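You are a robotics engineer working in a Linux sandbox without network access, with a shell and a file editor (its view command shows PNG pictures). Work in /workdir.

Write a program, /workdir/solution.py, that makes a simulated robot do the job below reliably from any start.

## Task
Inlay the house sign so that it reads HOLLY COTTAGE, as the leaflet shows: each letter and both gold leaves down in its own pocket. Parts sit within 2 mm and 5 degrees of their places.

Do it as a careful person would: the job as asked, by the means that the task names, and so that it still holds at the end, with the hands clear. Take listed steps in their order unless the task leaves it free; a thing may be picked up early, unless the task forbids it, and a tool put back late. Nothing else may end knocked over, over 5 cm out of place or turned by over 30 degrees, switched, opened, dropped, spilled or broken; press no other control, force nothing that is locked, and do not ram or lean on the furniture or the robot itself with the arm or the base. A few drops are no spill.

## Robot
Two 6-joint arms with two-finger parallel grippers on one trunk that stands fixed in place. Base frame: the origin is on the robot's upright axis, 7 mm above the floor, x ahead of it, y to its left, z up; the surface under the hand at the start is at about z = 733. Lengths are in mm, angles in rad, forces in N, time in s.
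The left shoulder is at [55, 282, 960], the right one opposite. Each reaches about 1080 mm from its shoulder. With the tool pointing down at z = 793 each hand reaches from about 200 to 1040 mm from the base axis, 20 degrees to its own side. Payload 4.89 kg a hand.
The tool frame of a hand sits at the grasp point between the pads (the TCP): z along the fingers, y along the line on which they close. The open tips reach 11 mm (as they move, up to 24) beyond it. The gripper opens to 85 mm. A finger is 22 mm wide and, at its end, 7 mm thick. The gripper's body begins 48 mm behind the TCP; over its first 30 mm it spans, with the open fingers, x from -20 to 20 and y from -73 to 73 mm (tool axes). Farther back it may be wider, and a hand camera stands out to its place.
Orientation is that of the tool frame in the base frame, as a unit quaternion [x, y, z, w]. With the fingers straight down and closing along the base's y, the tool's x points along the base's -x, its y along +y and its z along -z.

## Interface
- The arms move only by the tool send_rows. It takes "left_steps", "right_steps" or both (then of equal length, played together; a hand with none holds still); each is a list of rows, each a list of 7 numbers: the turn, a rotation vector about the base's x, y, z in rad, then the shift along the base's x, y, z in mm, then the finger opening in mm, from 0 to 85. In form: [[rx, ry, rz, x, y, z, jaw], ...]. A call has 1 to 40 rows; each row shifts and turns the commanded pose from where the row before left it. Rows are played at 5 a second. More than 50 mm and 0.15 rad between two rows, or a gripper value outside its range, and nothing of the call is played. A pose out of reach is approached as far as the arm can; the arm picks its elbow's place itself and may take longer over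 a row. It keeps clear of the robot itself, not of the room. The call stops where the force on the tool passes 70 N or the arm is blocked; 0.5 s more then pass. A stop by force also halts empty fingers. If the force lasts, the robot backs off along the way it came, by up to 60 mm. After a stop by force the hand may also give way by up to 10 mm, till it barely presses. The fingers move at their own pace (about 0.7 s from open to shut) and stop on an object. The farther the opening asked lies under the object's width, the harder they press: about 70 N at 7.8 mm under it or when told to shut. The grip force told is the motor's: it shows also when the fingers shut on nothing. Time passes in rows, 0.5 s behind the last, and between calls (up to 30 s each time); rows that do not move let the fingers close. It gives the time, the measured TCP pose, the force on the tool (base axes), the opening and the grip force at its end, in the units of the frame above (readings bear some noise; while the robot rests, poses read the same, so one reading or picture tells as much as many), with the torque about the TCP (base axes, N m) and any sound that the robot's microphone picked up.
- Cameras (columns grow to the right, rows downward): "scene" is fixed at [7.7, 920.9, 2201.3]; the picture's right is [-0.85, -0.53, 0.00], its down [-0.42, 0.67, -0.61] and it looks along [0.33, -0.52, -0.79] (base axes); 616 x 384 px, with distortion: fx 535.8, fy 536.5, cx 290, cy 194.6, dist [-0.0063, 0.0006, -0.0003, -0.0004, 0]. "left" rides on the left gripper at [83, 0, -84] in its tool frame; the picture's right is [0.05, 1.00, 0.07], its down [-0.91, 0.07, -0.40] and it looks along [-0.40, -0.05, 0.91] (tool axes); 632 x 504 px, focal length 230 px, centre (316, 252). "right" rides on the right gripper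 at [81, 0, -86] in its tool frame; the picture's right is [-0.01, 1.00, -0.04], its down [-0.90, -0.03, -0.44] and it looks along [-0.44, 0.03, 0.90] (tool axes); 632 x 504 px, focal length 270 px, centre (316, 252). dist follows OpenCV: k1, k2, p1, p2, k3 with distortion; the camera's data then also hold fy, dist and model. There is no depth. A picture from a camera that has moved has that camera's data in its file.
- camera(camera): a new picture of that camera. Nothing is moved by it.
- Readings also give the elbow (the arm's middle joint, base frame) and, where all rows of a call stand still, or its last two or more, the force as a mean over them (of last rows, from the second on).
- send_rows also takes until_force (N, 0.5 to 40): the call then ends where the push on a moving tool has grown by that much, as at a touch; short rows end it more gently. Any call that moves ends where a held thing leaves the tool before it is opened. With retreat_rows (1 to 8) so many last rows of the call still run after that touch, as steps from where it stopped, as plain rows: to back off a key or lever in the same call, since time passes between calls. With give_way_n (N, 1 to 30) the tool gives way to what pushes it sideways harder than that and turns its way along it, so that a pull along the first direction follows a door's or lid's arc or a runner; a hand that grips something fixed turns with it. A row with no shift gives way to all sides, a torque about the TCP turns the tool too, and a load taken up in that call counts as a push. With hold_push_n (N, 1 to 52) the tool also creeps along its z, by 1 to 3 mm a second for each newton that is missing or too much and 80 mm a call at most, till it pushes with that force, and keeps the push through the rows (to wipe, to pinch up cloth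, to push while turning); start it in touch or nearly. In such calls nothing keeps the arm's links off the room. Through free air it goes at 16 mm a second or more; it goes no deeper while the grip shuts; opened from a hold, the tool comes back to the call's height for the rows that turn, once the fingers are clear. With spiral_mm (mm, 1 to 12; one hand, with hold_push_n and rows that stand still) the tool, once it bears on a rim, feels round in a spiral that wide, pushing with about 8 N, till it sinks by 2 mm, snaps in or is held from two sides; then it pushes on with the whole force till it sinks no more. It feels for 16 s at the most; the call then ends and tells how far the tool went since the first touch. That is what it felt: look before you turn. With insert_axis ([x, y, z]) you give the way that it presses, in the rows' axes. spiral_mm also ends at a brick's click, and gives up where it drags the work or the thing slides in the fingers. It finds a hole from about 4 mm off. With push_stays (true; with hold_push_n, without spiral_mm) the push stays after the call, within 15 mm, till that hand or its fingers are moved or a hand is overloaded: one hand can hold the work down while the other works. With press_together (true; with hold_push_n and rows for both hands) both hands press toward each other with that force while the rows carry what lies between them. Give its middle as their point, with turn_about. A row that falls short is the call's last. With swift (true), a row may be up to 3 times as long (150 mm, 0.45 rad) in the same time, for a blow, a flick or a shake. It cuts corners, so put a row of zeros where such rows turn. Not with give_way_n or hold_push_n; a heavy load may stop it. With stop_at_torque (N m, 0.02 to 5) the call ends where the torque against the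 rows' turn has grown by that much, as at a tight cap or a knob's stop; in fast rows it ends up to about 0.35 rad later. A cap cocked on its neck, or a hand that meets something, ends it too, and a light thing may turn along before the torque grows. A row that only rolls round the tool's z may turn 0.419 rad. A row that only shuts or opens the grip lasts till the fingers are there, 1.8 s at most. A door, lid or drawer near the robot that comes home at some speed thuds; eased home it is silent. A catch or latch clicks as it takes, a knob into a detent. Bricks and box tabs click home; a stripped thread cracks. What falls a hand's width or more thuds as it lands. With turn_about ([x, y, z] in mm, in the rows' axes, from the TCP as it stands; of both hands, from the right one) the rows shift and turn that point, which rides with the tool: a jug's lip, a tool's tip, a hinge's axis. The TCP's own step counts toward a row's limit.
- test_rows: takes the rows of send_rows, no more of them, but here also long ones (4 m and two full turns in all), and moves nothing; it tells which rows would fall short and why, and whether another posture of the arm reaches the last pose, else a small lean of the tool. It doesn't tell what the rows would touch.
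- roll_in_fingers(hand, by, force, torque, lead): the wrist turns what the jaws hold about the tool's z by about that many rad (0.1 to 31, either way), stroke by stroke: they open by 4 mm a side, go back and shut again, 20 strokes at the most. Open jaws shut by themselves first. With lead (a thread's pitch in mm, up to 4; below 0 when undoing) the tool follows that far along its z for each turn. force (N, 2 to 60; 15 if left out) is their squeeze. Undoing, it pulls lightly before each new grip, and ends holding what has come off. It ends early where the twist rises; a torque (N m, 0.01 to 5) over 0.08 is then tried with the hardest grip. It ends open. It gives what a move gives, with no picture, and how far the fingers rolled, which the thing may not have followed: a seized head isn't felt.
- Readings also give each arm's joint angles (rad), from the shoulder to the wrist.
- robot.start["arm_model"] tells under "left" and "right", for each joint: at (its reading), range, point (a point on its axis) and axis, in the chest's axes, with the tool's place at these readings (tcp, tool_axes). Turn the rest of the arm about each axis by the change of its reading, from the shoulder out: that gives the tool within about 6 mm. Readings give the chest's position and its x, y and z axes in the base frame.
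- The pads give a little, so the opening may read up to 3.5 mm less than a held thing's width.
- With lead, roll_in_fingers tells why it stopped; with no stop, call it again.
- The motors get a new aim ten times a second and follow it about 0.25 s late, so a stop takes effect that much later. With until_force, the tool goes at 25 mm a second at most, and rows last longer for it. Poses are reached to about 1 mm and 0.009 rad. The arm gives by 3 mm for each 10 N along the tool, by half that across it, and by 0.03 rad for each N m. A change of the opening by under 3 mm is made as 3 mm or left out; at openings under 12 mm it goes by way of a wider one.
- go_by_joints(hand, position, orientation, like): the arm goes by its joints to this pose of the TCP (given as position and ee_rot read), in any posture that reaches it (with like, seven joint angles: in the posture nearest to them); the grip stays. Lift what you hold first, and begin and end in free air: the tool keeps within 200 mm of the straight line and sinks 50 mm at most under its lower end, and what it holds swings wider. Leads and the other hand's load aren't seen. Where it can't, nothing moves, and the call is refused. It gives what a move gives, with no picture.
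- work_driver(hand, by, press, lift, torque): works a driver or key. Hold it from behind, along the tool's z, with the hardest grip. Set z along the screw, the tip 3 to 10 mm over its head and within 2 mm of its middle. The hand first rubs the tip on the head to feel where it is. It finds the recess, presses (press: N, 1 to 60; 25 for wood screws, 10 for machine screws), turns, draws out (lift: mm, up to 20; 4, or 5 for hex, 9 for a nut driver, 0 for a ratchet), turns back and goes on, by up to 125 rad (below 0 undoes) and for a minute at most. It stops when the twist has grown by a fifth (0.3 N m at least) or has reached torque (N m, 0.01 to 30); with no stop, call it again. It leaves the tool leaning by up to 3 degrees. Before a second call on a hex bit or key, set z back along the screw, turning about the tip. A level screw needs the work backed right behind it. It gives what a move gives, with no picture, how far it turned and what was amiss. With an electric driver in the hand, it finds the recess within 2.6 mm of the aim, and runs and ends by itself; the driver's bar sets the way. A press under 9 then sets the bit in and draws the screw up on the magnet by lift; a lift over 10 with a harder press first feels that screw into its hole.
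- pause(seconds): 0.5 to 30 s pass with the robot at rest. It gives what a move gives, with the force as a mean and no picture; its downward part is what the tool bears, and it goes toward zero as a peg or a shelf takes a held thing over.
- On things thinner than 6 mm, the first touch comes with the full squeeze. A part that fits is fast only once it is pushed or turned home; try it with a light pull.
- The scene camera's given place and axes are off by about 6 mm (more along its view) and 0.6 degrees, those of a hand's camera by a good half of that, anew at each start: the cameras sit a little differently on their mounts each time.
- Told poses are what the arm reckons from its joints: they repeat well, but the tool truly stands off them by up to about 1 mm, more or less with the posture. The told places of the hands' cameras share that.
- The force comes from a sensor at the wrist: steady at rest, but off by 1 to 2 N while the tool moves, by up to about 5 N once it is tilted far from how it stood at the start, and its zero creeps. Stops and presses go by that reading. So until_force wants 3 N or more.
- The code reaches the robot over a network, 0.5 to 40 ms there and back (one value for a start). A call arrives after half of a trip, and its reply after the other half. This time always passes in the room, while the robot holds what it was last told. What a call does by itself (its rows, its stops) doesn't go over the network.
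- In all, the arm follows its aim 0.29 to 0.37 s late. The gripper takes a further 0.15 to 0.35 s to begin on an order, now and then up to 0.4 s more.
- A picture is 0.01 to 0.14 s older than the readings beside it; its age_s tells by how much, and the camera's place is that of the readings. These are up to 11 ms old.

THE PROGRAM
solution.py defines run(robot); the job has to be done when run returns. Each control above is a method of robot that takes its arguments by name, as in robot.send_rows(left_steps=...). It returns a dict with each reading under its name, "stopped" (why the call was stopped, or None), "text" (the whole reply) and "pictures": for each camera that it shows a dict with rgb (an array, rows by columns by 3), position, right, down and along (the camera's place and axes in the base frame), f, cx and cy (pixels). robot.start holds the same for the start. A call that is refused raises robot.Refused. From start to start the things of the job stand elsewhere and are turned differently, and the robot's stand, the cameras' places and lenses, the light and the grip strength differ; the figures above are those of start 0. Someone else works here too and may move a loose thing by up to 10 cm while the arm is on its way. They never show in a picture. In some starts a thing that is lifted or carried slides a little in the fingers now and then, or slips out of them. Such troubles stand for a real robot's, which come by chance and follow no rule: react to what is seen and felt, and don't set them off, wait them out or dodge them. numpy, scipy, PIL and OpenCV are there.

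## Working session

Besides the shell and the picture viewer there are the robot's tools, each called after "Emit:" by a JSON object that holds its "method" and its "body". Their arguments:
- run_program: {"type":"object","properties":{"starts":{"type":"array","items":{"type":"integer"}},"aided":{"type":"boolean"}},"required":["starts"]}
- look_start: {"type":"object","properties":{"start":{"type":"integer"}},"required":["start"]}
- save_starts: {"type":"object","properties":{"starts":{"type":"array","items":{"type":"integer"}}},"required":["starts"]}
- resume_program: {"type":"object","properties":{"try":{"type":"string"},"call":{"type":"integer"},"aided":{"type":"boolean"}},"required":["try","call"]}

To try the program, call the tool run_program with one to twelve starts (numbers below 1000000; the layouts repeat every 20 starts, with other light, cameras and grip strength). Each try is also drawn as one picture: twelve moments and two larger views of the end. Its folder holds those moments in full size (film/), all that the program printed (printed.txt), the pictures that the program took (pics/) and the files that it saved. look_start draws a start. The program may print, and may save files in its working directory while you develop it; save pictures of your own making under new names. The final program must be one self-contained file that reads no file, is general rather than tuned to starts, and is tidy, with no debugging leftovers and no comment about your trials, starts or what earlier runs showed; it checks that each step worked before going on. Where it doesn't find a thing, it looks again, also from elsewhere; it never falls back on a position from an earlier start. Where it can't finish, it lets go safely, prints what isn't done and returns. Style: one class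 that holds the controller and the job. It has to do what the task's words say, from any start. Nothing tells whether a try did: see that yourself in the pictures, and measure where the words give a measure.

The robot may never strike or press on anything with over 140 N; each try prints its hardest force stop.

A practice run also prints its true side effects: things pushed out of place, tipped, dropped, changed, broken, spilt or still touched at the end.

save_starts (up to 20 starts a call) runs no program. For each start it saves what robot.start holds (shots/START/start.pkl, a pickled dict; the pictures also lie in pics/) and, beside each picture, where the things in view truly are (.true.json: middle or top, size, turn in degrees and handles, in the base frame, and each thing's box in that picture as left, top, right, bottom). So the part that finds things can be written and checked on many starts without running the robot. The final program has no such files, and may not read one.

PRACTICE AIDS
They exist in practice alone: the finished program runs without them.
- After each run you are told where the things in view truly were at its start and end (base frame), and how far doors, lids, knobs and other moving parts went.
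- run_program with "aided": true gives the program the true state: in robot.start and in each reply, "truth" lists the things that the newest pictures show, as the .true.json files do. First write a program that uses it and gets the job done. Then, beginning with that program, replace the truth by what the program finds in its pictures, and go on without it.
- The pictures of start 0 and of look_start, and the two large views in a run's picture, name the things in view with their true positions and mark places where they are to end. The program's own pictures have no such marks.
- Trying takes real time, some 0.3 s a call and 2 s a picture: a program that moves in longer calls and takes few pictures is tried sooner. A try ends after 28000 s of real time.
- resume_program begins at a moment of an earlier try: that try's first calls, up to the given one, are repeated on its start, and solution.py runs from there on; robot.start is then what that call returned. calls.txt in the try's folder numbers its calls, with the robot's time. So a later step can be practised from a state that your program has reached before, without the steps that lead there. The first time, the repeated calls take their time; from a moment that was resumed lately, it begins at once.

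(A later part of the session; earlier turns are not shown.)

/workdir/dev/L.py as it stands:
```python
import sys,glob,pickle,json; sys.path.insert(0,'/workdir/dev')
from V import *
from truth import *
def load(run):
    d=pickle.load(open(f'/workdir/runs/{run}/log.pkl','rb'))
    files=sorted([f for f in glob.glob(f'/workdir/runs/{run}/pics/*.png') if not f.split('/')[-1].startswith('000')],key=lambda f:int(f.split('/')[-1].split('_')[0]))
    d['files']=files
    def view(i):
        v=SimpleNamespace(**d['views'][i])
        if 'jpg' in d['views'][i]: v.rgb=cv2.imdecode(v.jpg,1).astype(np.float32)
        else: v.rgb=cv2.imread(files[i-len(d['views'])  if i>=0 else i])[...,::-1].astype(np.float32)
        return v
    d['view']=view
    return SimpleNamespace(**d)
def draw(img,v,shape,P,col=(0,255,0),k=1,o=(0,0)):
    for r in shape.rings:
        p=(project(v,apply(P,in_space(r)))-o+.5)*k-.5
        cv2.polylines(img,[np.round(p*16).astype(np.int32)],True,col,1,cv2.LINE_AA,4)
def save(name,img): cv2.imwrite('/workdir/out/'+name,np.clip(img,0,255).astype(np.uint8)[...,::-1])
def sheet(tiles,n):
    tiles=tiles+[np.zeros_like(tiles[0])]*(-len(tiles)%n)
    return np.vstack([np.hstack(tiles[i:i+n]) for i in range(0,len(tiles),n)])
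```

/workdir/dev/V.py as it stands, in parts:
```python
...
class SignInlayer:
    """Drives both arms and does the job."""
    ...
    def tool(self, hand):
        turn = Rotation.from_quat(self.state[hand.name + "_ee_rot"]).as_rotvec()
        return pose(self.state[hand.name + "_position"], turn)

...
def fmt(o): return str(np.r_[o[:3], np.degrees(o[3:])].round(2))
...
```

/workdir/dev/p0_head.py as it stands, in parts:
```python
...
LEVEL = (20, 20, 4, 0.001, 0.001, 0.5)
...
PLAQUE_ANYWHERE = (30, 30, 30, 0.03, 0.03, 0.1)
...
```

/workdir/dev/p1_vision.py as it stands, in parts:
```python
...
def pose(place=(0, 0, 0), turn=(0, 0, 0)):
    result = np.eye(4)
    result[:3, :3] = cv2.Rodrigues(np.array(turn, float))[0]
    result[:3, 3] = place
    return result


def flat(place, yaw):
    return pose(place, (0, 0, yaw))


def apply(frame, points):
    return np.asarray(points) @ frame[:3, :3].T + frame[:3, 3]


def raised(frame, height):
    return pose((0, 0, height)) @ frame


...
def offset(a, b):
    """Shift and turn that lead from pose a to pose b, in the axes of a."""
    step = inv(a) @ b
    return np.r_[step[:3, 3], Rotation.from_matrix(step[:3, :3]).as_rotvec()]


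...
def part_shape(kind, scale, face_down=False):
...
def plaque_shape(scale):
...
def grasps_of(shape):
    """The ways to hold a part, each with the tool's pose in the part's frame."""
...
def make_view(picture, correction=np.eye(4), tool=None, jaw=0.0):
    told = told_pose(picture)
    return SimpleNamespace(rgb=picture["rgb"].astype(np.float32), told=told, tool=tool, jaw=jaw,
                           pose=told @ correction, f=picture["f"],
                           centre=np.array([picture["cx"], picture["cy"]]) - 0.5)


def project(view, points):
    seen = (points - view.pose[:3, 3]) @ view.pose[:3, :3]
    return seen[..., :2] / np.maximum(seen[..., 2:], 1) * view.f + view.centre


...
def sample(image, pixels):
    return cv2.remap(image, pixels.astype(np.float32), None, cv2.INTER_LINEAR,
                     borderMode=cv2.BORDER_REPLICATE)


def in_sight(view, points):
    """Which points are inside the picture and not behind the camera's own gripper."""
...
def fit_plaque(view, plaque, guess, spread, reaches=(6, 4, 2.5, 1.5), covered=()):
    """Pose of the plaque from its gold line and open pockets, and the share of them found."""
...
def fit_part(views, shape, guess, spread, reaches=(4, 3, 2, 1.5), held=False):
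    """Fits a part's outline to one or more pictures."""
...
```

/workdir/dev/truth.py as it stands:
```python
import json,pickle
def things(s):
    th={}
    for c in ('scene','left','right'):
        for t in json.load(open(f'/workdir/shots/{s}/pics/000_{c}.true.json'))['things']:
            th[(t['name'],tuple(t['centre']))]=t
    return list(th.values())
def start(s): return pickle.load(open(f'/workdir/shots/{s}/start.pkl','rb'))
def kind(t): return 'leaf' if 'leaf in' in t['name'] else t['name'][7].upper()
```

```bash
cd /workdir && cut -c1-170 runs/008_start8/log.txt | grep -v plaque | sed -n '1,200p' | tr -s ' ' | head -175
```

```text
 21 calib0 0.55 [ 751.79 -107.96 761.73]
 34 calib left [ 0.63 -1.11 -2.19 0. -0. 0. ] [ 751.78 -107.98 762.02] 0.91 0.54
 38 scan 5 O(517,322,14|0.98) H(578,215,14|0.98) C(672,286,21|0.97) T(731,236,19|0.98) L(718,377,20|0.97) leaf(786,408,19|0.88) L(702,354,19|0.81)
 42 scan 6 T(817,303,23|0.98) T(730,236,21|0.95) L(718,377,20|0.99) leaf(786,407,21|0.85)
 65 calib0 0.63 [ 751.83 -108.4 759.55]
 78 calib right [-1.33 1.63 -0.36 -0. 0. -0. ] [ 751.83 -108.43 761.92] 0.92 0.68
 81 scan 12 G(691,-299,14|0.94) L(817,-435,18|0.97) Y(675,-392,17|0.97) E(827,-292,18|0.97)
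 85 scan 13 E(826,-295,21|0.98) A(786,-369,22|0.95) O(903,-260,20|0.92) leaf(982,-378,17|0.90) L(830,-433,18|0.81)
 85 PARTS ACEGHLLLOOTTYll
 85 == H
 85 plan right H [578. 215.] sides 0 gcost 0.00 direct True 0.08
 92 scan 14 H(579,215,14|0.98) C(673,286,20|0.95)
 92 plan right H [579. 215.] sides 0 gcost 0.00 direct True -0.92
 95 measure 15 [-0.04 -0.03 -0.16 -1.34 -0.73 0.06] tilt 0.52 h -1.03 0.87 [0.91 0.84]
 101 grip 39.32 39.30 43.40 [-0.3, 0.1, -0.4]
 104 held 16 [-0.34 -0.16 0. 0. 0. 0.12] 0.75 39.30
 107 over [ 0.34 -0.28 6.26 -0.12 0.01 -0.04]
 110 touch [ 0.2 -0.48 -1.44 -0.11 0.12 -0.04]
 113 seat [ 0.51 -0.32 0.02 -0.09 0.08 0.03] 0.83
 113 == O
 113 plan right O [ 903. -260.] sides 0 gcost 0.00 direct True 0.03
 116 scan 18 O(903,-261,21|0.96) E(827,-294,21|0.98) L(1016,-199,17|0.82)
 116 plan right O [ 903. -261.] sides 0 gcost 0.00 direct True -0.97
 120 measure 19 [ 0.08 -0.06 0.49 1.54 -0.47 -0.68] tilt 3.18 h 6.41 0.44 [0.63]
 120 plan right O [ 903. -261.] sides 0 gcost 0.00 direct True 0.03
 122 scan 20 O(882,-334,21|0.96) E(827,-294,22|0.98) L(1016,-199,17|0.83)
 122 plan right O [ 882. -334.] sides 0 gcost 0.00 direct True 0.03
 124 scan 21 O(882,-334,21|0.96) E(826,-294,19|0.96) A(787,-369,22|0.96) L(816,-435,21|0.91) leaf(982,-376,17|0.91)
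 124 plan right O [ 882. -334.] sides 0 gcost 0.00 direct True -0.97
 127 measure 22 [-0.06 -0.05 -0.87 0.06 1.81 0.03] tilt 0.32 h 5.27 0.95 [0.95]
 134 grip 40.70 40.50 44.50 [-0.1, 0.5, 0.4]
 136 held 23 [-0.4 -0.16 0. -0. -0.01 -0.32] 0.69 40.50
 139 over [-0.41 0.36 6.91 -0.23 -0.12 0.07]
 141 touch [-0.03 -0.06 -0.39 -0.23 -0.12 0.07]
 145 seat [ 0.34 -0.02 0.9 0.29 -1.2 -0.54] 0.95
 145 == L
 145 plan right L [ 816. -435.] sides 0 gcost 0.00 direct True 0.09
 149 scan 25 L(815,-435,22|0.99) A(786,-369,22|0.93)
 149 plan right L [ 815. -435.] sides 0 gcost 0.00 direct True -0.91
 152 measure 26 [-0.35 -0.24 -2.81 -0.2 1.11 -0.14] tilt 1.22 h 4.46 0.92 [0.9]
 158 grip 39.32 39.30 44.20 [-0.2, 0.0, -0.1]
 162 held 27 [-0.28 0.36 0. -0. -0. -0.1 ] 0.62 39.30
 164 over [ 0.97 0.91 6.12 0.12 0.22 -0.08]
 166 touch [ 0.44 0.44 -0.88 0.12 0.22 -0.08]
 170 seat [1.44 0.31 1.08 0.26 4.13 0.05] 0.91
 170 NOT SEATED 28
 170 plan right L [ 747. -135.] sides 0 gcost 0.00 direct True 0.02
 173 scan 29 L(748,-136,33|0.98)
 173 plan right L [ 748. -136.] sides 0 gcost 0.00 direct True -0.99
 176 measure 30 [-0.28 -0.11 -2.67 1.39 -0.06 -0.31] tilt 0.83 h 16.11 0.91 [0.92]
 176 seat [ 0.29 0.28 -0.51 -0. 0. 0.34] 0.92
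 176 == L
 176 plan left L [702. 354.] sides 0 gcost 1.00 direct True 1.48
 184 scan 31 T(816,304,22|0.98) L(718,377,21|0.97) C(673,286,20|0.96) leaf(784,407,23|0.96)
 184 plan left L [718. 377.] sides 0 gcost 0.00 direct True -0.86
 191 measure 32 [ 0.4 0.16 -1.39 -2.13 -0. -0.48] tilt 0.14 h 5.40 0.97 [0.93]
 198 grip 39.32 39.30 44.10 [0.0, 0.0, 0.3]
 202 held 33 [-0.63 0.35 0. -0. -0. -0.8 ] 0.65 39.30
 205 over [1.65 0.84 4.9 0.35 0.33 0.29]
 206 touch [1.65 0.84 4.9 0.35 0.33 0.29]
 208 push {} [1.69 0.91 4.81 0.24 0.22 0.29] [-1.1, 1.2, 8.2] 
 225 push {'spiral_mm': 2} [-0.22 0.27 -0.19 0.02 0.91 0.41] [0.5, 0.4, 9.1] 
 228 NOT ARRIVED left [ 1.03 0.58 4.48 0. 0. -0. ] None [ 722.7 -135.4 803.2]
 230 seat [1.59 0.3 0.9 0.55 3.67 0.41] 0.92
 230 NOT SEATED 34
 230 plan left L [ 715. -137.] sides 0 gcost 0.00 direct True 0.06
 232 scan 35 L(716,-137,33|0.98) Y(683,-138,30|0.80)
 232 plan left L [ 716. -137.] sides 0 gcost 0.00 direct True -0.94
 235 measure 36 [-0.49 -0.01 -2.16 2.49 -0.63 -0.5 ] tilt 0.84 h 15.84 0.91 [0.93]
 235 seat [ 0.11 0.36 -0.79 0. 0. 0.61] 0.94
 235 == Y
 235 plan left Y [ 683. -138.] sides 0 gcost 0.00 direct True -0.94
 237 measure 37 [ 2.92 0.45 -2.84 4.3 -1.22 -0.36] tilt 1.07 h 11.98 0.40 [0.5]
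 237 plan left Y [ 683. -138.] sides 0 gcost 0.00 direct True 0.06
 239 scan 38 
 242 scan 39 G(691,-301,13|0.96)
 242 scan 39 leaf(635,-141,34|0.83) L(634,-77,38|0.83)
 242 plan right Y [ 675. -392.] sides 0 gcost 0.00 direct True 0.46
 253 scan 40 A(784,-369,22|0.97) G(690,-300,14|0.94) Y(676,-391,15|0.99)
 253 plan right Y [ 676. -391.] sides 0 gcost 0.00 direct True -0.95
 256 measure 41 [-0. 0.03 -0.36 -0.33 0.68 0.03] tilt 0.40 h -0.24 0.96 [0.97]
 262 grip 39.32 39.30 43.70 [-0.3, 0.5, -0.4]
 266 held 42 [-0.38 -0.22 0. 0. -0.01 -0.25] 0.66 39.30
 268 over [-0.09 -0.55 6.52 0.11 -0.24 0.15]
 270 touch [-0.19 -0.65 4.42 0.11 -0.24 0.15]
 272 push {} [-0.26 -0.71 4.42 0.23 -0.02 0.03] [-3.1, 0.0, 8.1] 
 289 push {'spiral_mm': 2} [ 1.03 0.68 -0.98 0.09 -0.7 -0.65] [2.5, -1.7, 6.8] 
 292 NOT ARRIVED right [ 1.59 1.01 3.72 0.01 0. -0. ] None [ 680.9 -138.7 804.9]
 293 seat [ 1.44 -0.13 1.49 -0.8 1.14 0.27] 0.94
 293 NOT SEATED 43
 293 plan right Y [ 682. -140.] sides 0 gcost 0.00 direct True 0.02
 295 scan 44 Y(683,-139,33|0.99)
 295 plan right Y [ 683. -139.] sides 0 gcost 0.00 direct True -0.98
 298 measure 45 [ 0.06 0.01 -0.86 -1.48 0.37 0.2 ] tilt 1.27 h 17.08 0.94 [0.95]
 298 seat [ 0.5 -0.08 0.39 0. 0.01 -0.01] 0.95
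 298 == C
 298 plan right C [673. 286.] sides 0 gcost 2.51 direct True 4.59
 302 scan 46 C(672,285,21|0.91)
 302 plan right C [672. 285.] sides 0 gcost 2.51 direct True 3.26
 304 measure 47 [-0.93 -0.33 -1.07 -0.45 0.75 1.47] tilt 0.87 h 5.34 0.88 [0.79]
 310 grip 40.76 40.50 44.90 [0.1, 1.0, -0.3]
 314 held 48 [-0.56 -0.13 0.08 0. -0.01 -0.01] 0.68 40.50
 316 over [ 0.77 -0.02 6.71 -0.31 0.15 -0.21]
 319 touch [ 0.39 0.2 -0.09 -0.31 0.15 -0.21]
 323 seat [ 0.12 0. 0.39 0.1 -0.03 -0.63] 0.96
 323 == O
 323 plan right O [517. 322.] sides 0 gcost 0.00 direct True 0.15
 327 scan 50 O(517,322,14|0.98)
 327 plan right O [517. 322.] sides 0 gcost 0.00 direct True -0.90
 330 measure 51 [ 0.08 0.02 0.86 -0.43 -1.28 0.14] tilt 2.05 h 0.07 0.79 [0.84]
 336 grip 40.70 40.50 44.00 [-0.2, 0.0, -0.7]
 340 held 52 [-0.43 -0.06 0. 0. -0. -0.94] 0.70 40.50
 342 over [ 0.57 -0.3 7.31 0.11 -0.24 0.26]
 344 touch [ 0.26 -0.38 -0.29 0.11 -0.24 0.26]
 348 seat [ 0.21 0.03 0.36 -0.14 -0.6 1.23] 0.94
 348 == T
 348 plan left T [730. 236.] sides 0 gcost 0.00 direct True 0.50
 357 scan 54 T(730,237,22|0.97) T(817,303,21|0.97)
 357 plan left T [730. 237.] sides 0 gcost 0.00 direct True -0.90
 360 measure 55 [-0.22 -0.02 -2.18 -0.53 2.2 0.03] tilt 0.40 h 5.17 0.97 [0.96]
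 366 grip 39.32 39.30 43.90 [-0.1, -0.1, 0.4]
 370 held 56 [-0.31 -0.71 0. 0. -0. 0.7 ] 0.81 39.30
 372 over [ 0.77 0.69 5.75 -0.23 -0.11 -0.33]
 374 touch [ 0.68 0.9 4.65 -0.23 -0.11 -0.22]
 376 push {} [ 0.11 1.33 4.54 0.11 -0.12 -0.22] [0.5, 0.0, 8.8] 
 393 push {'spiral_mm': 2} [-0.18 1.73 -0.56 -0.67 0.37 -0.33] [1.1, -3.4, 7.1] 
 396 NOT ARRIVED left [ 0.56 1.47 4.61 -0.01 0. 0.01] None [786.4 -64.4 803.8]
 398 seat [ 0.84 -0.34 1.01 0.29 0.7 0.42] 0.96
 398 == T
 398 plan left T [817. 303.] sides 0 gcost 0.00 direct True 0.12
 402 scan 58 T(817,304,22|0.98)
 402 plan left T [817. 304.] sides 0 gcost 0.00 direct True -0.88
 405 measure 59 [-0.25 0.11 -2.14 -0.19 2.05 0.13] tilt 0.82 h 5.28 0.97 [0.96]
 410 grip 39.32 39.30 44.00 [-0.1, 0.2, 0.3]
 415 held 60 [-0.08 -0.71 0. 0. -0.01 0.48] 0.71 39.30
 417 over [ 0.97 -1.23 6.57 0.24 0.44 0.21]
 420 touch [ 0.66 -1.31 -0.23 0.24 0.44 0.21]
 424 seat [ 1.1 -0.37 1.14 -0.4 0.03 0.22] 0.95
 424 == A
 424 plan right A [ 784. -369.] sides 0 gcost 0.00 direct True 0.51
 433 scan 62 E(826,-294,21|0.95) A(786,-369,22|0.90) G(690,-299,14|0.91)
 433 plan right A [ 786. -369.] sides 0 gcost 0.00 direct True -0.89
 436 measure 63 [-0.25 -0.02 -2.12 -0.22 1.34 -0.05] tilt 0.38 h 4.78 0.95 [0.94]
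 442 grip 39.32 39.30 43.90 [-0.3, 0.7, -0.1]
 447 held 64 [-0.52 -0.12 0. 0. -0. -0.39] 0.69 39.30
 449 over [0.51 0.13 5.44 0.12 0.22 0.02]
 451 touch [ 0.29 -0.26 -0.76 0.12 0.22 0.02]
 455 seat [ 1.22 0.29 1.47 -0.55 0.51 0.54] 0.92
 455 NOT SEATED 65
 455 plan right A [711. -70.] sides 0 gcost 0.00 direct True 0.03
 458 scan 66 A(712,-70,33|0.98) L(759,-49,38|0.84)
 458 plan right A [712. -70.] sides 0 gcost 0.00 direct True -0.97
 461 measure 67 [-0.12 -0.07 -1.87 0.13 0.96 -0.07] tilt 0.55 h 16.19 0.94 [0.94]
 461 seat [ 0.23 0.24 -0.51 -0. 0. 0.29] 0.94
 461 == G
 461 plan right G [ 690. -299.] sides 0 gcost 0.00 direct True 0.07
 464 scan 68 G(691,-300,14|0.97)
 464 plan right G [ 691. -300.] sides 0 gcost 0.00 direct True -0.93
 467 measure 69 [ 0.1 -0.12 0.43 0.4 0.78 -0.1 ] tilt 1.15 h -0.61 0.95 [0.93]
 473 grip 40.70 40.50 44.10 [0.0, 0.0, -0.7]
 477 held 70 [-0.25 -0.01 0. 0. -0.01 -0.3 ] 0.71 40.50
 479 over [ 0.3 0.51 6.58 -0.23 -0. -0.23]
 481 touch [ 0.08 0.12 -0.72 -0.23 -0. -0.23]
 485 seat [ 0.43 0.33 0.14 -0.46 -0.32 0.6 ] 0.93
 485 == E
 485 plan left E [ 826. -294.] sides 0 gcost 0.00 direct True inf
 485 == leaf
 485 plan right leaf [ 635. -141.] sides -11 gcost 0.00 direct True 0.12
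 488 scan 72 L(632,-77,31|0.87)
 491 scan 73 
 491 scan 73 L(632,-78,34|0.92)
 491 plan left leaf [784. 407.] sides 11 gcost 0.00 direct False 5.35
 501 scan 74 leaf(785,407,24|0.98)
 501 plan left leaf [785. 407.] sides 11 gcost 0.00 direct False 4.35
 504 measure 75 [-0.6 -0.19 -3.45 -0.85 0.63 -0.03] tilt 2.19 h 5.38 0.93 [0.82 0.73]
```

```bash
cd /workdir && awk '/== A/,/== G/' runs/008_start14/log.txt | cut -c1-250 | tr -s ' '; grep -E 'NOT|LOST|FAIL|detour|==|PARTS' runs/008_start14/log.txt | cut -c1-250
```

```text
 713 == A
 713 plan right A [ 688. -239.] sides 0 gcost 0.00 direct True 0.12
 715 plaque [ 0.07 -0.34 0.24 0. -0. -0. ] 0.97
 715 scan 118 
 719 scan 119 L(855,-301,17|0.87)
 719 scan 119 A(688,-240,33|0.90) leaf(729,-340,34|0.85)
 719 plan right A [ 688. -240.] sides 0 gcost 0.00 direct True 0.12
 725 plaque [-0.28 0.28 0.18 0. -0. 0.01] 0.98
 725 scan 120 
 729 scan 121 L(856,-301,17|0.87)
 729 scan 121 leaf(729,-340,34|0.89) A(688,-240,32|0.89)
 729 plan right A [ 688. -240.] sides 0 gcost 0.00 direct True 0.12
 736 plaque [ 0.3 -0. 0.21 0. -0. -0. ] 0.97
 736 scan 122 A(689,-241,30|0.93)
 736 plan right A [ 689. -241.] sides 0 gcost 0.00 direct True -0.88
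 739 measure 123 [ 0.03 -0.89 -5.14 -4.48 -2.73 0.5 ] tilt 0.93 h 9.21 0.88 [0.82]
 739 seat [ 1.17 -0.28 -8.35 0. 0. 0.11] 0.81
 739 == G
   80 PARTS ACEHLLOOTYll
   80 == H
   80   detour [-27.  24. -25.  57. -19.  57. -11.]
  112 == O
  140   LOST O [ 780.44 -190.22  817.63] 36.00 dth: 36.0
  180 == L
  306   PICK FAILED [ 0.13  0.28 -9.24 -0.04 -0.01  0.15] stopped in row 6 (right hand): the force on the tool changed by as much as was asked; the commanded pose now lies on the row's line, as far along as the tool got
  334 == L
  388 == Y
  442 == C
  481 == O
  506 == T
  571 == T
  713 == A
  739 == G
  769 == E
  827 == leaf
  830   NOT ARRIVED right [ 0.09  0.89  3.94 -0.    0.   -0.  ] None [850.5 -73.6 855.1]
  862 == leaf
  870   NOT ARRIVED right [-0.61 -0.35  4.04  0.   -0.   -0.  ] None [ 782.  -344.2  877.6]
```

```bash
cd /workdir; awk '/== O/&&!a{a=1} a&&/== Y/{exit} a' runs/008_start14/log.txt | grep -v plaque | cut -c1-200 | tr -s ' '; cat > dev/show.py <<'EOF'
from L import *
run=sys.argv[1]; R=load(run); ids=[int(a) for a in sys.argv[3:]]; k=float(sys.argv[2]); tiles=[]
for i in ids:
    v=R.view(i); img=cv2.resize(v.rgb,None,fx=k,fy=k,interpolation=cv2.INTER_AREA if k<1 else cv2.INTER_CUBIC); img=(255*(img.clip(0,255)/255)**.8).astype(np.uint8)
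    cv2.putText(img,f'{i} {v.hand} t={v.t:.0f}',(5,15),0,.5,(0,255,255)); tiles.append(img)
save('a.png',sheet(tiles,min(len(tiles),max(1,int(1900/632/k)))))
EOF
cd dev; python3 show.py 008_start14 0.6 18 19 20 21 22 23 24 25
```

```text
 112 == O
 112 plan right O [621. 226.] sides 0 gcost 0.00 direct True 0.15
 116 scan 18 O(622,225,16|0.97) Y(714,202,21|0.98)
 116 plan right O [622. 225.] sides 0 gcost 0.00 direct True -0.85
 119 measure 19 [-0.06 0.07 0.57 0.35 0.4 0.01] tilt 0.93 h 0.98 0.94 [0.92]
 124 grip 42.98 42.50 17.90 [-0.1, 0.3, 0.6]
 131 held 20 [-0.22 0.4 0. 0. 0. 5.22] 0.36 42.50
 134 touch [-0.06 0.43 10.27 0.11 -0.24 0.05]
 136 held 21 [-0.91 0.23 -0. -0. -0. 7.17] 0.29 42.50
 138 touch [ 0.21 -0.08 14.67 -0.1 0.4 -0.02]
 140 LOST O [ 780.44 -190.22 817.63] 36.00 dth: 36.0
right_grasp_force: 0.1
right_joint angles: [0.131, 0.801, 0.0, 1.293, 2.093, 1.571, 2.215]
right_elbow: [362.0, -372.9, 1256.1]
right joints allow a turn about the tool's z of: [0.698, -5.236]
chest position: [0.0, 0.0, 960.1]
chest axes: [[1.0, 0.0, 0.0], [0.0, 1.0, 0.0], [0.0, 0.0, 1.0]]
 144 scan 22 T(713,-168,31|0.93)
 144 scan 22 O(782,-191,39|0.98) O(841,7,23|0.98) leaf(734,-340,30|0.93) T(714,-168,37|0.94) L(768,-226,31|0.88) leaf(805,-106,33|0.86) Y(749,-288,37|0.84) L(759,-259,30|0.84)
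 144 plan right O [ 782. -191.] sides 0 gcost 0.00 direct True 0.15
 150 scan 23 O(782,-191,39|0.97) leaf(806,-107,32|0.88) T(714,-168,30|0.88) T(703,-205,31|0.84)
 150 plan right O [ 782. -191.] sides 0 gcost 0.00 direct True -0.85
 153 measure 24 [-0.02 0.02 0.46 0.23 0.74 0.2 ] tilt 0.26 h 23.47 0.96 [0.95]
 153 seat [ 0.46 2.2 5.75 -0.01 0. 167.93] 0.95
 158 grip 42.98 42.80 17.90 [-0.5, 0.3, 3.0]
 164 held 25 [ 0.18 0.11 -0. -0. 0. 0.03] 0.89 42.80
 167 over [ 1.47 1.06 7.35 -0.07 -0.1 0.03]
 168 touch [ 1.75 0.83 5.85 -0.07 -0.1 0.03]
 170 push {} [ 1.6 0.99 5.85 -0.07 -0.1 0.03] [-0.9, -0.7, 8.3] 
 176 push {'spiral_mm': 2} [ 0.66 -0.59 -0.55 -0. 0.57 0.53] [0.1, -0.1, 1.0] it sank and bears again, or is held fro
 180 seat [ 0.26 -0.12 0.56 -0.1 0.16 0.1 ] 0.98
 180 == L
 180 plan right L [ 768. -226.] sides 0 gcost 0.00 direct True 0.12
 186 scan 27 T(703,-208,33|0.87)
 191 scan 28 
 191 scan 28 T(702,-207,36|0.97) leaf(733,-340,31|0.91) leaf(805,-107,32|0.88) Y(748,-290,37|0.87) L(758,-260,31|0.87) L(767,-229,37|0.82) T(713,-170,37|0.84)
 191 plan right L [ 767. -229.] sides 0 gcost 0.00 direct True 0.12
 196 scan 29 T(713,-169,30|0.93) leaf(806,-108,31|0.88)
 201 scan 30 
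 201 scan 30 T(702,-206,37|0.94) leaf(804,-107,32|0.89) L(767,-229,32|0.89) leaf(733,-340,32|0.83) Y(747,-290,38|0.86) L(758,-260,34|0.82) T(713,-171,38|0.82)
 201 plan right L [ 767. -229.] sides 0 gcost 0.00 direct True 0.12
 206 scan 31 A(692,-240,30|0.84)
 211 scan 32 
 211 scan 32 T(702,-206,37|0.94) leaf(805,-107,32|0.90) L(758,-260,30|0.89) L(767,-229,33|0.88) Y(747,-290,38|0.87) leaf(733,-340,32|0.83) T(713,-171,37|0.85)
 211 plan right L [ 767. -229.] sides 0 gcost 0.00 direct True 0.12
 216 scan 33 A(692,-240,30|0.82)
 221 scan 34 
 221 scan 34 L(758,-260,30|0.94) leaf(805,-107,32|0.89) T(702,-206,37|0.93) L(768,-229,32|0.87) leaf(733,-341,31|0.84) Y(748,-292,32|0.84) T(713,-171,38|0.85)
 221 plan right L [ 768. -229.] sides 0 gcost 0.00 direct True 0.12
 227 scan 35 
 231 scan 36 
 231 scan 36 leaf(805,-107,32|0.91) T(702,-206,37|0.92) L(767,-229,34|0.89) Y(748,-290,38|0.85) leaf(733,-340,32|0.81) T(713,-171,38|0.84)
 231 plan right L [ 767. -229.] sides 0 gcost 0.00 direct True 0.12
 237 scan 37 
 241 scan 38 
 241 scan 38 leaf(805,-107,32|0.91) T(702,-206,37|0.93) leaf(733,-340,31|0.88) L(767,-229,33|0.87) Y(748,-290,38|0.84) T(713,-171,37|0.85) L(758,-260,34|0.82)
 241 plan right L [ 767. -229.] sides 0 gcost 0.00 direct True 0.12
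 247 scan 39 
 251 scan 40 
 251 scan 40 leaf(804,-107,32|0.88) T(702,-206,37|0.92) L(767,-229,32|0.90) leaf(733,-340,32|0.86) Y(747,-290,38|0.84) L(758,-260,34|0.84) T(713,-171,38|0.85) L(696,-382,43|0.83)
 251 plan right L [ 767. -229.] sides 0 gcost 0.00 direct True 0.12
 257 scan 41 
 261 scan 42 
 261 scan 42 L(758,-260,30|0.94) T(702,-206,37|0.93) leaf(805,-107,32|0.88) Y(747,-290,38|0.87) L(767,-229,33|0.87) leaf(733,-340,32|0.85) T(713,-171,38|0.85)
 261 plan right L [ 767. -229.] sides 0 gcost 0.00 direct True 0.12
 267 scan 43 A(692,-240,30|0.83)
 271 scan 44 
 271 scan 44 T(702,-206,37|0.93) leaf(805,-107,32|0.86) L(767,-229,33|0.87) leaf(733,-340,31|0.84) Y(747,-290,38|0.85) T(713,-170,37|0.85) L(758,-260,34|0.82) L(696,-382,43|0.82)
 271 plan right L [ 767. -229.] sides 0 gcost 0.00 direct True 0.12
 277 scan 45 
 281 scan 46 
 281 scan 46 leaf(805,-107,32|0.89) T(702,-206,37|0.93) L(767,-229,32|0.87) L(758,-260,31|0.87) Y(748,-290,37|0.86) leaf(733,-340,32|0.81) T(713,-171,38|0.84)
 281 plan right L [ 767. -229.] sides 0 gcost 0.00 direct True 0.12
 287 scan 47 
 292 scan 48 
 292 scan 48 T(702,-206,37|0.93) leaf(804,-107,32|0.88) Y(747,-290,38|0.87) leaf(733,-340,32|0.83) L(766,-229,36|0.84) L(758,-260,34|0.82) T(713,-171,38|0.83)
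 292 plan right L [ 766. -229.] sides 0 gcost 0.00 direct True 0.12
 297 scan 49 leaf(805,-107,31|0.91) L(769,-229,30|0.87) A(693,-240,32|0.82)
 297 plan right L [ 769. -229.] sides 0 gcost 0.00 direct True -0.88
 301 measure 50 [-0.94 -0.31 -4.9 7.57 13.71 -2.44] tilt 6.96 h 9.52 0.93 [0.77]
 301 seat [ 1.44 -0.05 -8.16 2.89 6.33 -0.9 ] 0.77
 301 plan right L [ 768. -229.] sides 0 gcost 0.00 direct True -0.88
 303 measure 51 [-1.77 -0.03 -4.37 -2.97 0.13 0.85] tilt 6.46 h 5.38 0.93 [0.77]
 303 seat [ -0.8 0.17 -12.3 -0.03 6.46 0.12] 0.77
 306 PICK FAILED [ 0.13 0.28 -9.24 -0.04 -0.01 0.15] stopped in row 6 (right hand): the force on the tool changed by as much as was asked; the commanded pose now lies on the row's line, as far al
 310 plan right L [762. 91.] sides 0 gcost 0.00 direct True 3.10
 313 scan 52 E(780,166,22|0.99) O(842,8,23|0.96) L(761,92,21|0.94) leaf(811,74,22|0.96) Y(713,202,21|0.93)
 313 plan right L [761. 92.] sides 0 gcost 0.00 direct True 2.10
 316 measure 53 [ 0.11 -0.08 0.32 -0.33 0.02 0.15] tilt 0.46 h 6.00 0.97 [0.93]
 322 grip 41.51 41.10 18.00 [-0.2, 0.1, 1.2]
 325 held 54 [ 0.16 0.17 -0. 0. 0. 0.49] 0.81 41.10
 328 over [-0.04 -0.48 6.29 -0.12 0.23 -0. ]
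 330 touch [ 0.2 -0.17 0.19 -0.02 0.16 -0. ]
 334 seat [ 0.01 -0.59 -0.51 0.81 0.67 -0.42] 0.95
 334 == L
 334 plan right L [ 758. -260.] sides 0 gcost 0.00 direct True 0.12
 336 scan 56 
 340 scan 57 
 340 scan 57 leaf(804,-108,32|0.92) Y(746,-293,35|0.83) leaf(733,-341,34|0.81) T(712,-173,39|0.84) L(757,-262,35|0.84) T(701,-208,37|0.84)
 340 plan right L [ 757. -262.] sides 0 gcost 0.00 direct True 0.12
 347 scan 58 Y(749,-294,35|0.84)
 351 scan 59 
 351 scan 59 leaf(804,-108,32|0.90) leaf(733,-341,32|0.85) L(757,-262,37|0.88) Y(748,-293,33|0.84) T(713,-174,39|0.84) C(679,-280,38|0.86) T(701,-208,37|0.83)
 351 plan right L [ 757. -262.] sides 0 gcost 0.00 direct True 0.12
 357 scan 60 Y(748,-294,33|0.88)
 361 scan 61 
 361 scan 61 leaf(804,-108,32|0.92) leaf(733,-341,32|0.84) Y(746,-292,38|0.83) T(712,-174,39|0.84) T(701,-208,37|0.85) C(679,-281,38|0.84)
 361 plan right L [ 593. -525.] sides 0 gcost 0.00 direct True 0.10
 367 scan 62 L(593,-525,22|0.98) A(531,-549,22|0.99) C(600,-419,22|0.95) leaf(682,-583,22|0.97) T(712,-508,22|0.97)
 367 plan right L [ 593. -525.] sides 0 gcost 0.00 direct True -0.90
 370 measure 63 [-0.03 0.03 0.32 0.77 -0.59 0.12] tilt 0.37 h 6.42 0.98 [0.97]
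 375 grip 41.51 41.10 17.70 [-0.4, 0.0, 0.6]
 379 held 64 [ 0.15 0.58 -0. -0. 0.01 -0.03] 0.72 41.10
 382 over [ 1.13 -0.7 6.61 -0.09 0.06 0.04]
 384 touch [ 0.35 -0.53 0.31 -0.09 0.06 0.04]
 388 seat [ 0.71 0.13 -0.21 0.18 0.03 0.13] 0.97
```

View /workdir/out/a.png

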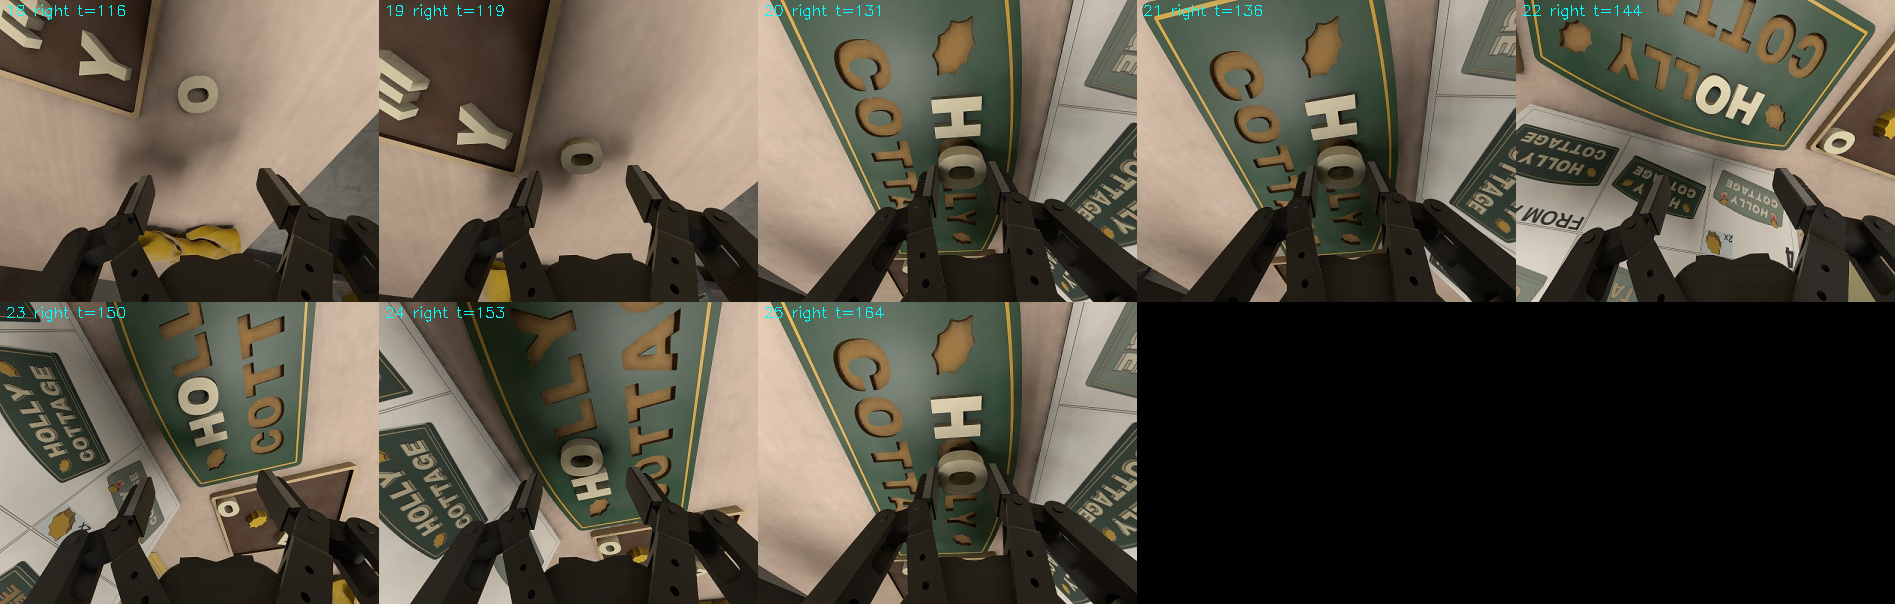

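```bash
cd /workdir/dev && grep -E 'grip|held' ../runs/008_start14/log.txt | tr -s ' ' | cut -c1-80 | paste - - | head -30; cat > t_h.py <<'EOF'
from L import *
import itertools
tiles=[]
for run,i,kind_ in (('008_start14',20,'O'),('008_start14',21,'O'),('008_start14',25,'O'),('008_start8',27,'L'),('008_start8',33,'L'),('008_start8',42,'Y')):
    R=load(run); v=R.view(i); sh=part_shape(kind_,R.scale); best=[]
    for g in grasps_of(sh)[:2]:
        P=v.tool@inv(g.tool)
        for yaw,pit,dz in itertools.product((-.2,0,.2),(-.25,0,.25),(0,-3)):
            f=fit_part([v],sh,P@pose((0,0,dz),(0,pit,0))@flat((0,0,0),yaw),(5,1,5,.01,.3,.3),(6,4,3,2,1.5),held=True); best.append((f.quality,f,P))
    q,f,P=max(best,key=lambda b:b[0]); print(run,i,fmt(offset(P,f.pose)),round(q,2))
    c=project(v,P[:3,3]).astype(int)-(65,70); k=4
    img=cv2.resize(v.rgb[c[1]:c[1]+125,c[0]:c[0]+130],None,fx=k,fy=k,interpolation=cv2.INTER_CUBIC); img=(255*(img.clip(0,255)/img.max())**.7).astype(np.uint8)
    draw(img,v,sh,f.pose,(0,255,0),k,c); tiles.append(img)
save('a.png',sheet(tiles,3))
EOF
python3 t_h.py
```

```text
 94 grip 41.51 41.10 17.80 [-0.1, 0.6, 0.2]	 98 held 16 [ 0.07 0.1 -0. -0. -0.02 0.23] 0.84 41.10
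 108 push {'spiral_mm': 2} [ 0.23 0.07 -0.05 0.41 -0.04 -0.28] [0.0, 0.8, 0.7] i	 124 grip 42.98 42.50 17.90 [-0.1, 0.3, 0.6]
 131 held 20 [-0.22 0.4 0. 0. 0. 5.22] 0.36 42.50	 136 held 21 [-0.91 0.23 -0. -0. -0. 7.17] 0.29 42.50
 158 grip 42.98 42.80 17.90 [-0.5, 0.3, 3.0]	 164 held 25 [ 0.18 0.11 -0. -0. 0. 0.03] 0.89 42.80
 176 push {'spiral_mm': 2} [ 0.66 -0.59 -0.55 -0. 0.57 0.53] [0.1, -0.1, 1.0] it	 322 grip 41.51 41.10 18.00 [-0.2, 0.1, 1.2]
 325 held 54 [ 0.16 0.17 -0. 0. 0. 0.49] 0.81 41.10	 375 grip 41.51 41.10 17.70 [-0.4, 0.0, 0.6]
 379 held 64 [ 0.15 0.58 -0. -0. 0.01 -0.03] 0.72 41.10	 429 grip 41.51 41.10 17.90 [-0.7, -0.1, 1.0]
 433 held 74 [ 0.08 -0.03 -0. 0. -0. 0.25] 0.88 41.10	 465 grip 43.05 42.50 17.50 [-0.7, 0.0, 0.1]
 472 held 80 [0.56 0.07 0. 0.01 0.01 0.61] 0.87 42.50	 493 grip 42.98 42.80 17.50 [-0.8, -0.2, 0.9]
 497 held 84 [-0.06 0.17 -0. 0. -0.01 0.27] 0.85 42.80	 553 grip 41.51 41.10 17.50 [-1.4, -0.5, 0.5]
 557 held 96 [-0.38 -0.14 -0. 0. -0.01 0.55] 0.79 41.10	 567 push {'spiral_mm': 2} [ 0.43 -0.5 -0.1 1.4 -0.05 -0.18] [-0.6, -0.1, 0.9] i
 692 grip 41.51 41.10 17.70 [-0.3, -0.3, 1.1]	 698 held 116 [ 0.24 -0.42 -0. 0. -0.01 0.36] 0.81 41.10
 709 push {'spiral_mm': 2} [-0.06 -0.03 0.49 -0.74 0.54 0.37] [-0.9, -0.6, 1.6] 	 750 grip 42.95 42.80 17.80 [0.0, -1.6, 3.1]
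 755 held 126 [ 0.29 0.1 -0.01 0.01 -0.01 0.32] 0.83 42.80	 764 push {'spiral_mm': 2} [-0.25 -0.61 -0.28 0.44 0.4 0.18] [0.1, -1.3, 0.9] it
 786 grip 41.51 41.10 17.70 [-0.5, -0.3, 0.3]	 812 grip 41.51 41.10 17.10 [0.6, -1.2, 0.8]
 816 held 132 [ 0.47 0.13 -0. -0. 0.01 0.38] 0.78 41.10	 847 grip 26.01 25.80 18.40 [-0.3, -0.7, 1.2]
 851 held 138 [ 0.08 0.08 -0. 0. 0. 0.41] 0.86 25.80	 883 grip 26.01 25.80 18.20 [0.0, -1.1, 1.3]
 887 held 144 [-0.13 0.1 -0. -0. -0.01 0.5 ] 0.88 25.80	
008_start14 20 [ 0.22  0.02 -4.88 -0.12  1.03 -0.45] 0.87
008_start14 21 [-0.06 -0.02 -5.08  0.1  -0.9  -0.61] 0.89
008_start14 25 [-0.24  0.06 -0.81  0.03  0.15 -0.02] 0.91
008_start8 27 [ 1.62  0.49  2.94  0.59 -2.35 -0.64] 0.71
008_start8 33 [ 3.29  0.36  3.14  0.42 -1.38 -0.73] 0.74
008_start8 42 [-0.14 -0.31  0.42  0.   -2.09 -0.33] 0.71
```

View /workdir/out/a.png

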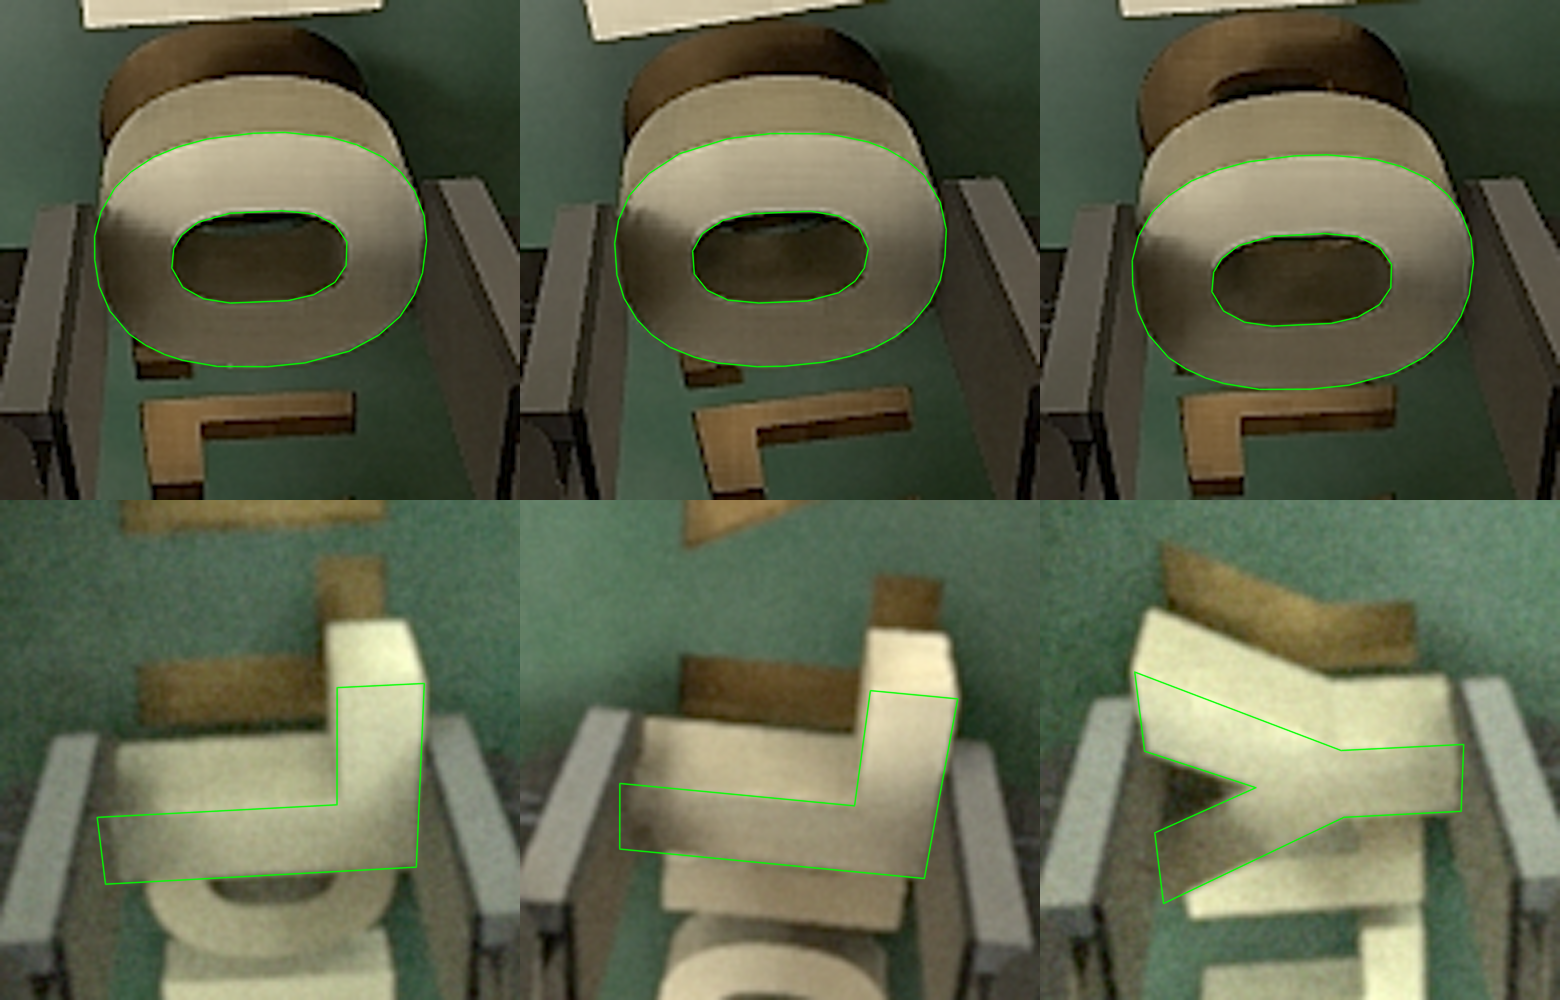

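```bash
cd /workdir/dev && cat > t_col.py <<'EOF'
from L import *
ch=lambda c:np.log((c[...,[0,2]]+3)/(c[...,1:2]+3))
rows=[]
for s in range(0,40):
    st=start(s); T=things(s); pl=[t for t in T if 'plaque' in t['name']][0]; sc=max(pl['size'][:2])/360; pq=plaque_shape(sc)
    P=flat([*pl['centre'][:2],pl['foot_top_z'][1]],np.radians(pl['yaw'])); J=SignInlayer(SimpleNamespace(start=st))
    for h in J.hands:
        v=make_view(st['pictures'][h.name],tool=h.aim,jaw=85)
        F,q=fit_plaque(v,pq,P,PLAQUE_ANYWHERE,(9,6,4,2.5,1.5))
        if q<.6: continue
        v.pose=P@inv(F)@v.pose
        pts=np.vstack([apply(raised(P@p.pose,-2),p.shape.face) for p in pq.pockets]); pts=pts[in_sight(v,pts)]
        w=np.median(ch(sample(v.rgb,project(v,pts)[None])[0]),0)
        for t in T:
            if 'inlay' not in t['name']: continue
            sh=part_shape(kind(t),sc); G=flat([*t['centre'][:2],t['foot_top_z'][1]],np.radians(t['yaw']))
            if not in_sight(v,apply(G,sh.points)).all(): continue
            f=fit_part([v],sh,G,LEVEL,(2,1.5))
            if f.quality>.75: rows.append((s,kind(t)=='leaf',*w,*ch(f.colour),f.colour.mean()))
r=np.array(rows)
pc=lambda a:np.percentile(a,(0,2,50,98,100),axis=0).T
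print('wood\n',pc(r[:,2:4]))
for k in (0,1):
    m=r[r[:,1]==k]; print(['cream','gold'][k],len(m),'\n',pc(m[:,4:7]),'\nrel wood\n',pc(m[:,4:6]-m[:,2:4]))
EOF
python3 t_col.py
```

```text
wood
 [[ 0.13  0.14  0.3   0.4   0.43]
 [-0.85 -0.83 -0.6  -0.46 -0.39]]
cream 530 
 [[ -0.04  -0.03   0.08   0.19   0.22]
 [ -0.44  -0.38  -0.25  -0.11  -0.03]
 [ 88.27 108.43 174.7  231.98 245.38]] 
rel wood
 [[-0.38 -0.29 -0.21 -0.15 -0.12]
 [ 0.16  0.22  0.34  0.53  0.57]]
gold 76 
 [[  0.16   0.17   0.31   0.42   0.44]
 [ -2.44  -2.04  -1.32  -0.91  -0.87]
 [ 66.13  71.63 107.1  153.17 155.95]] 
rel wood
 [[-0.07 -0.04  0.01  0.08  0.1 ]
 [-1.69 -1.45 -0.71 -0.42 -0.33]]
```

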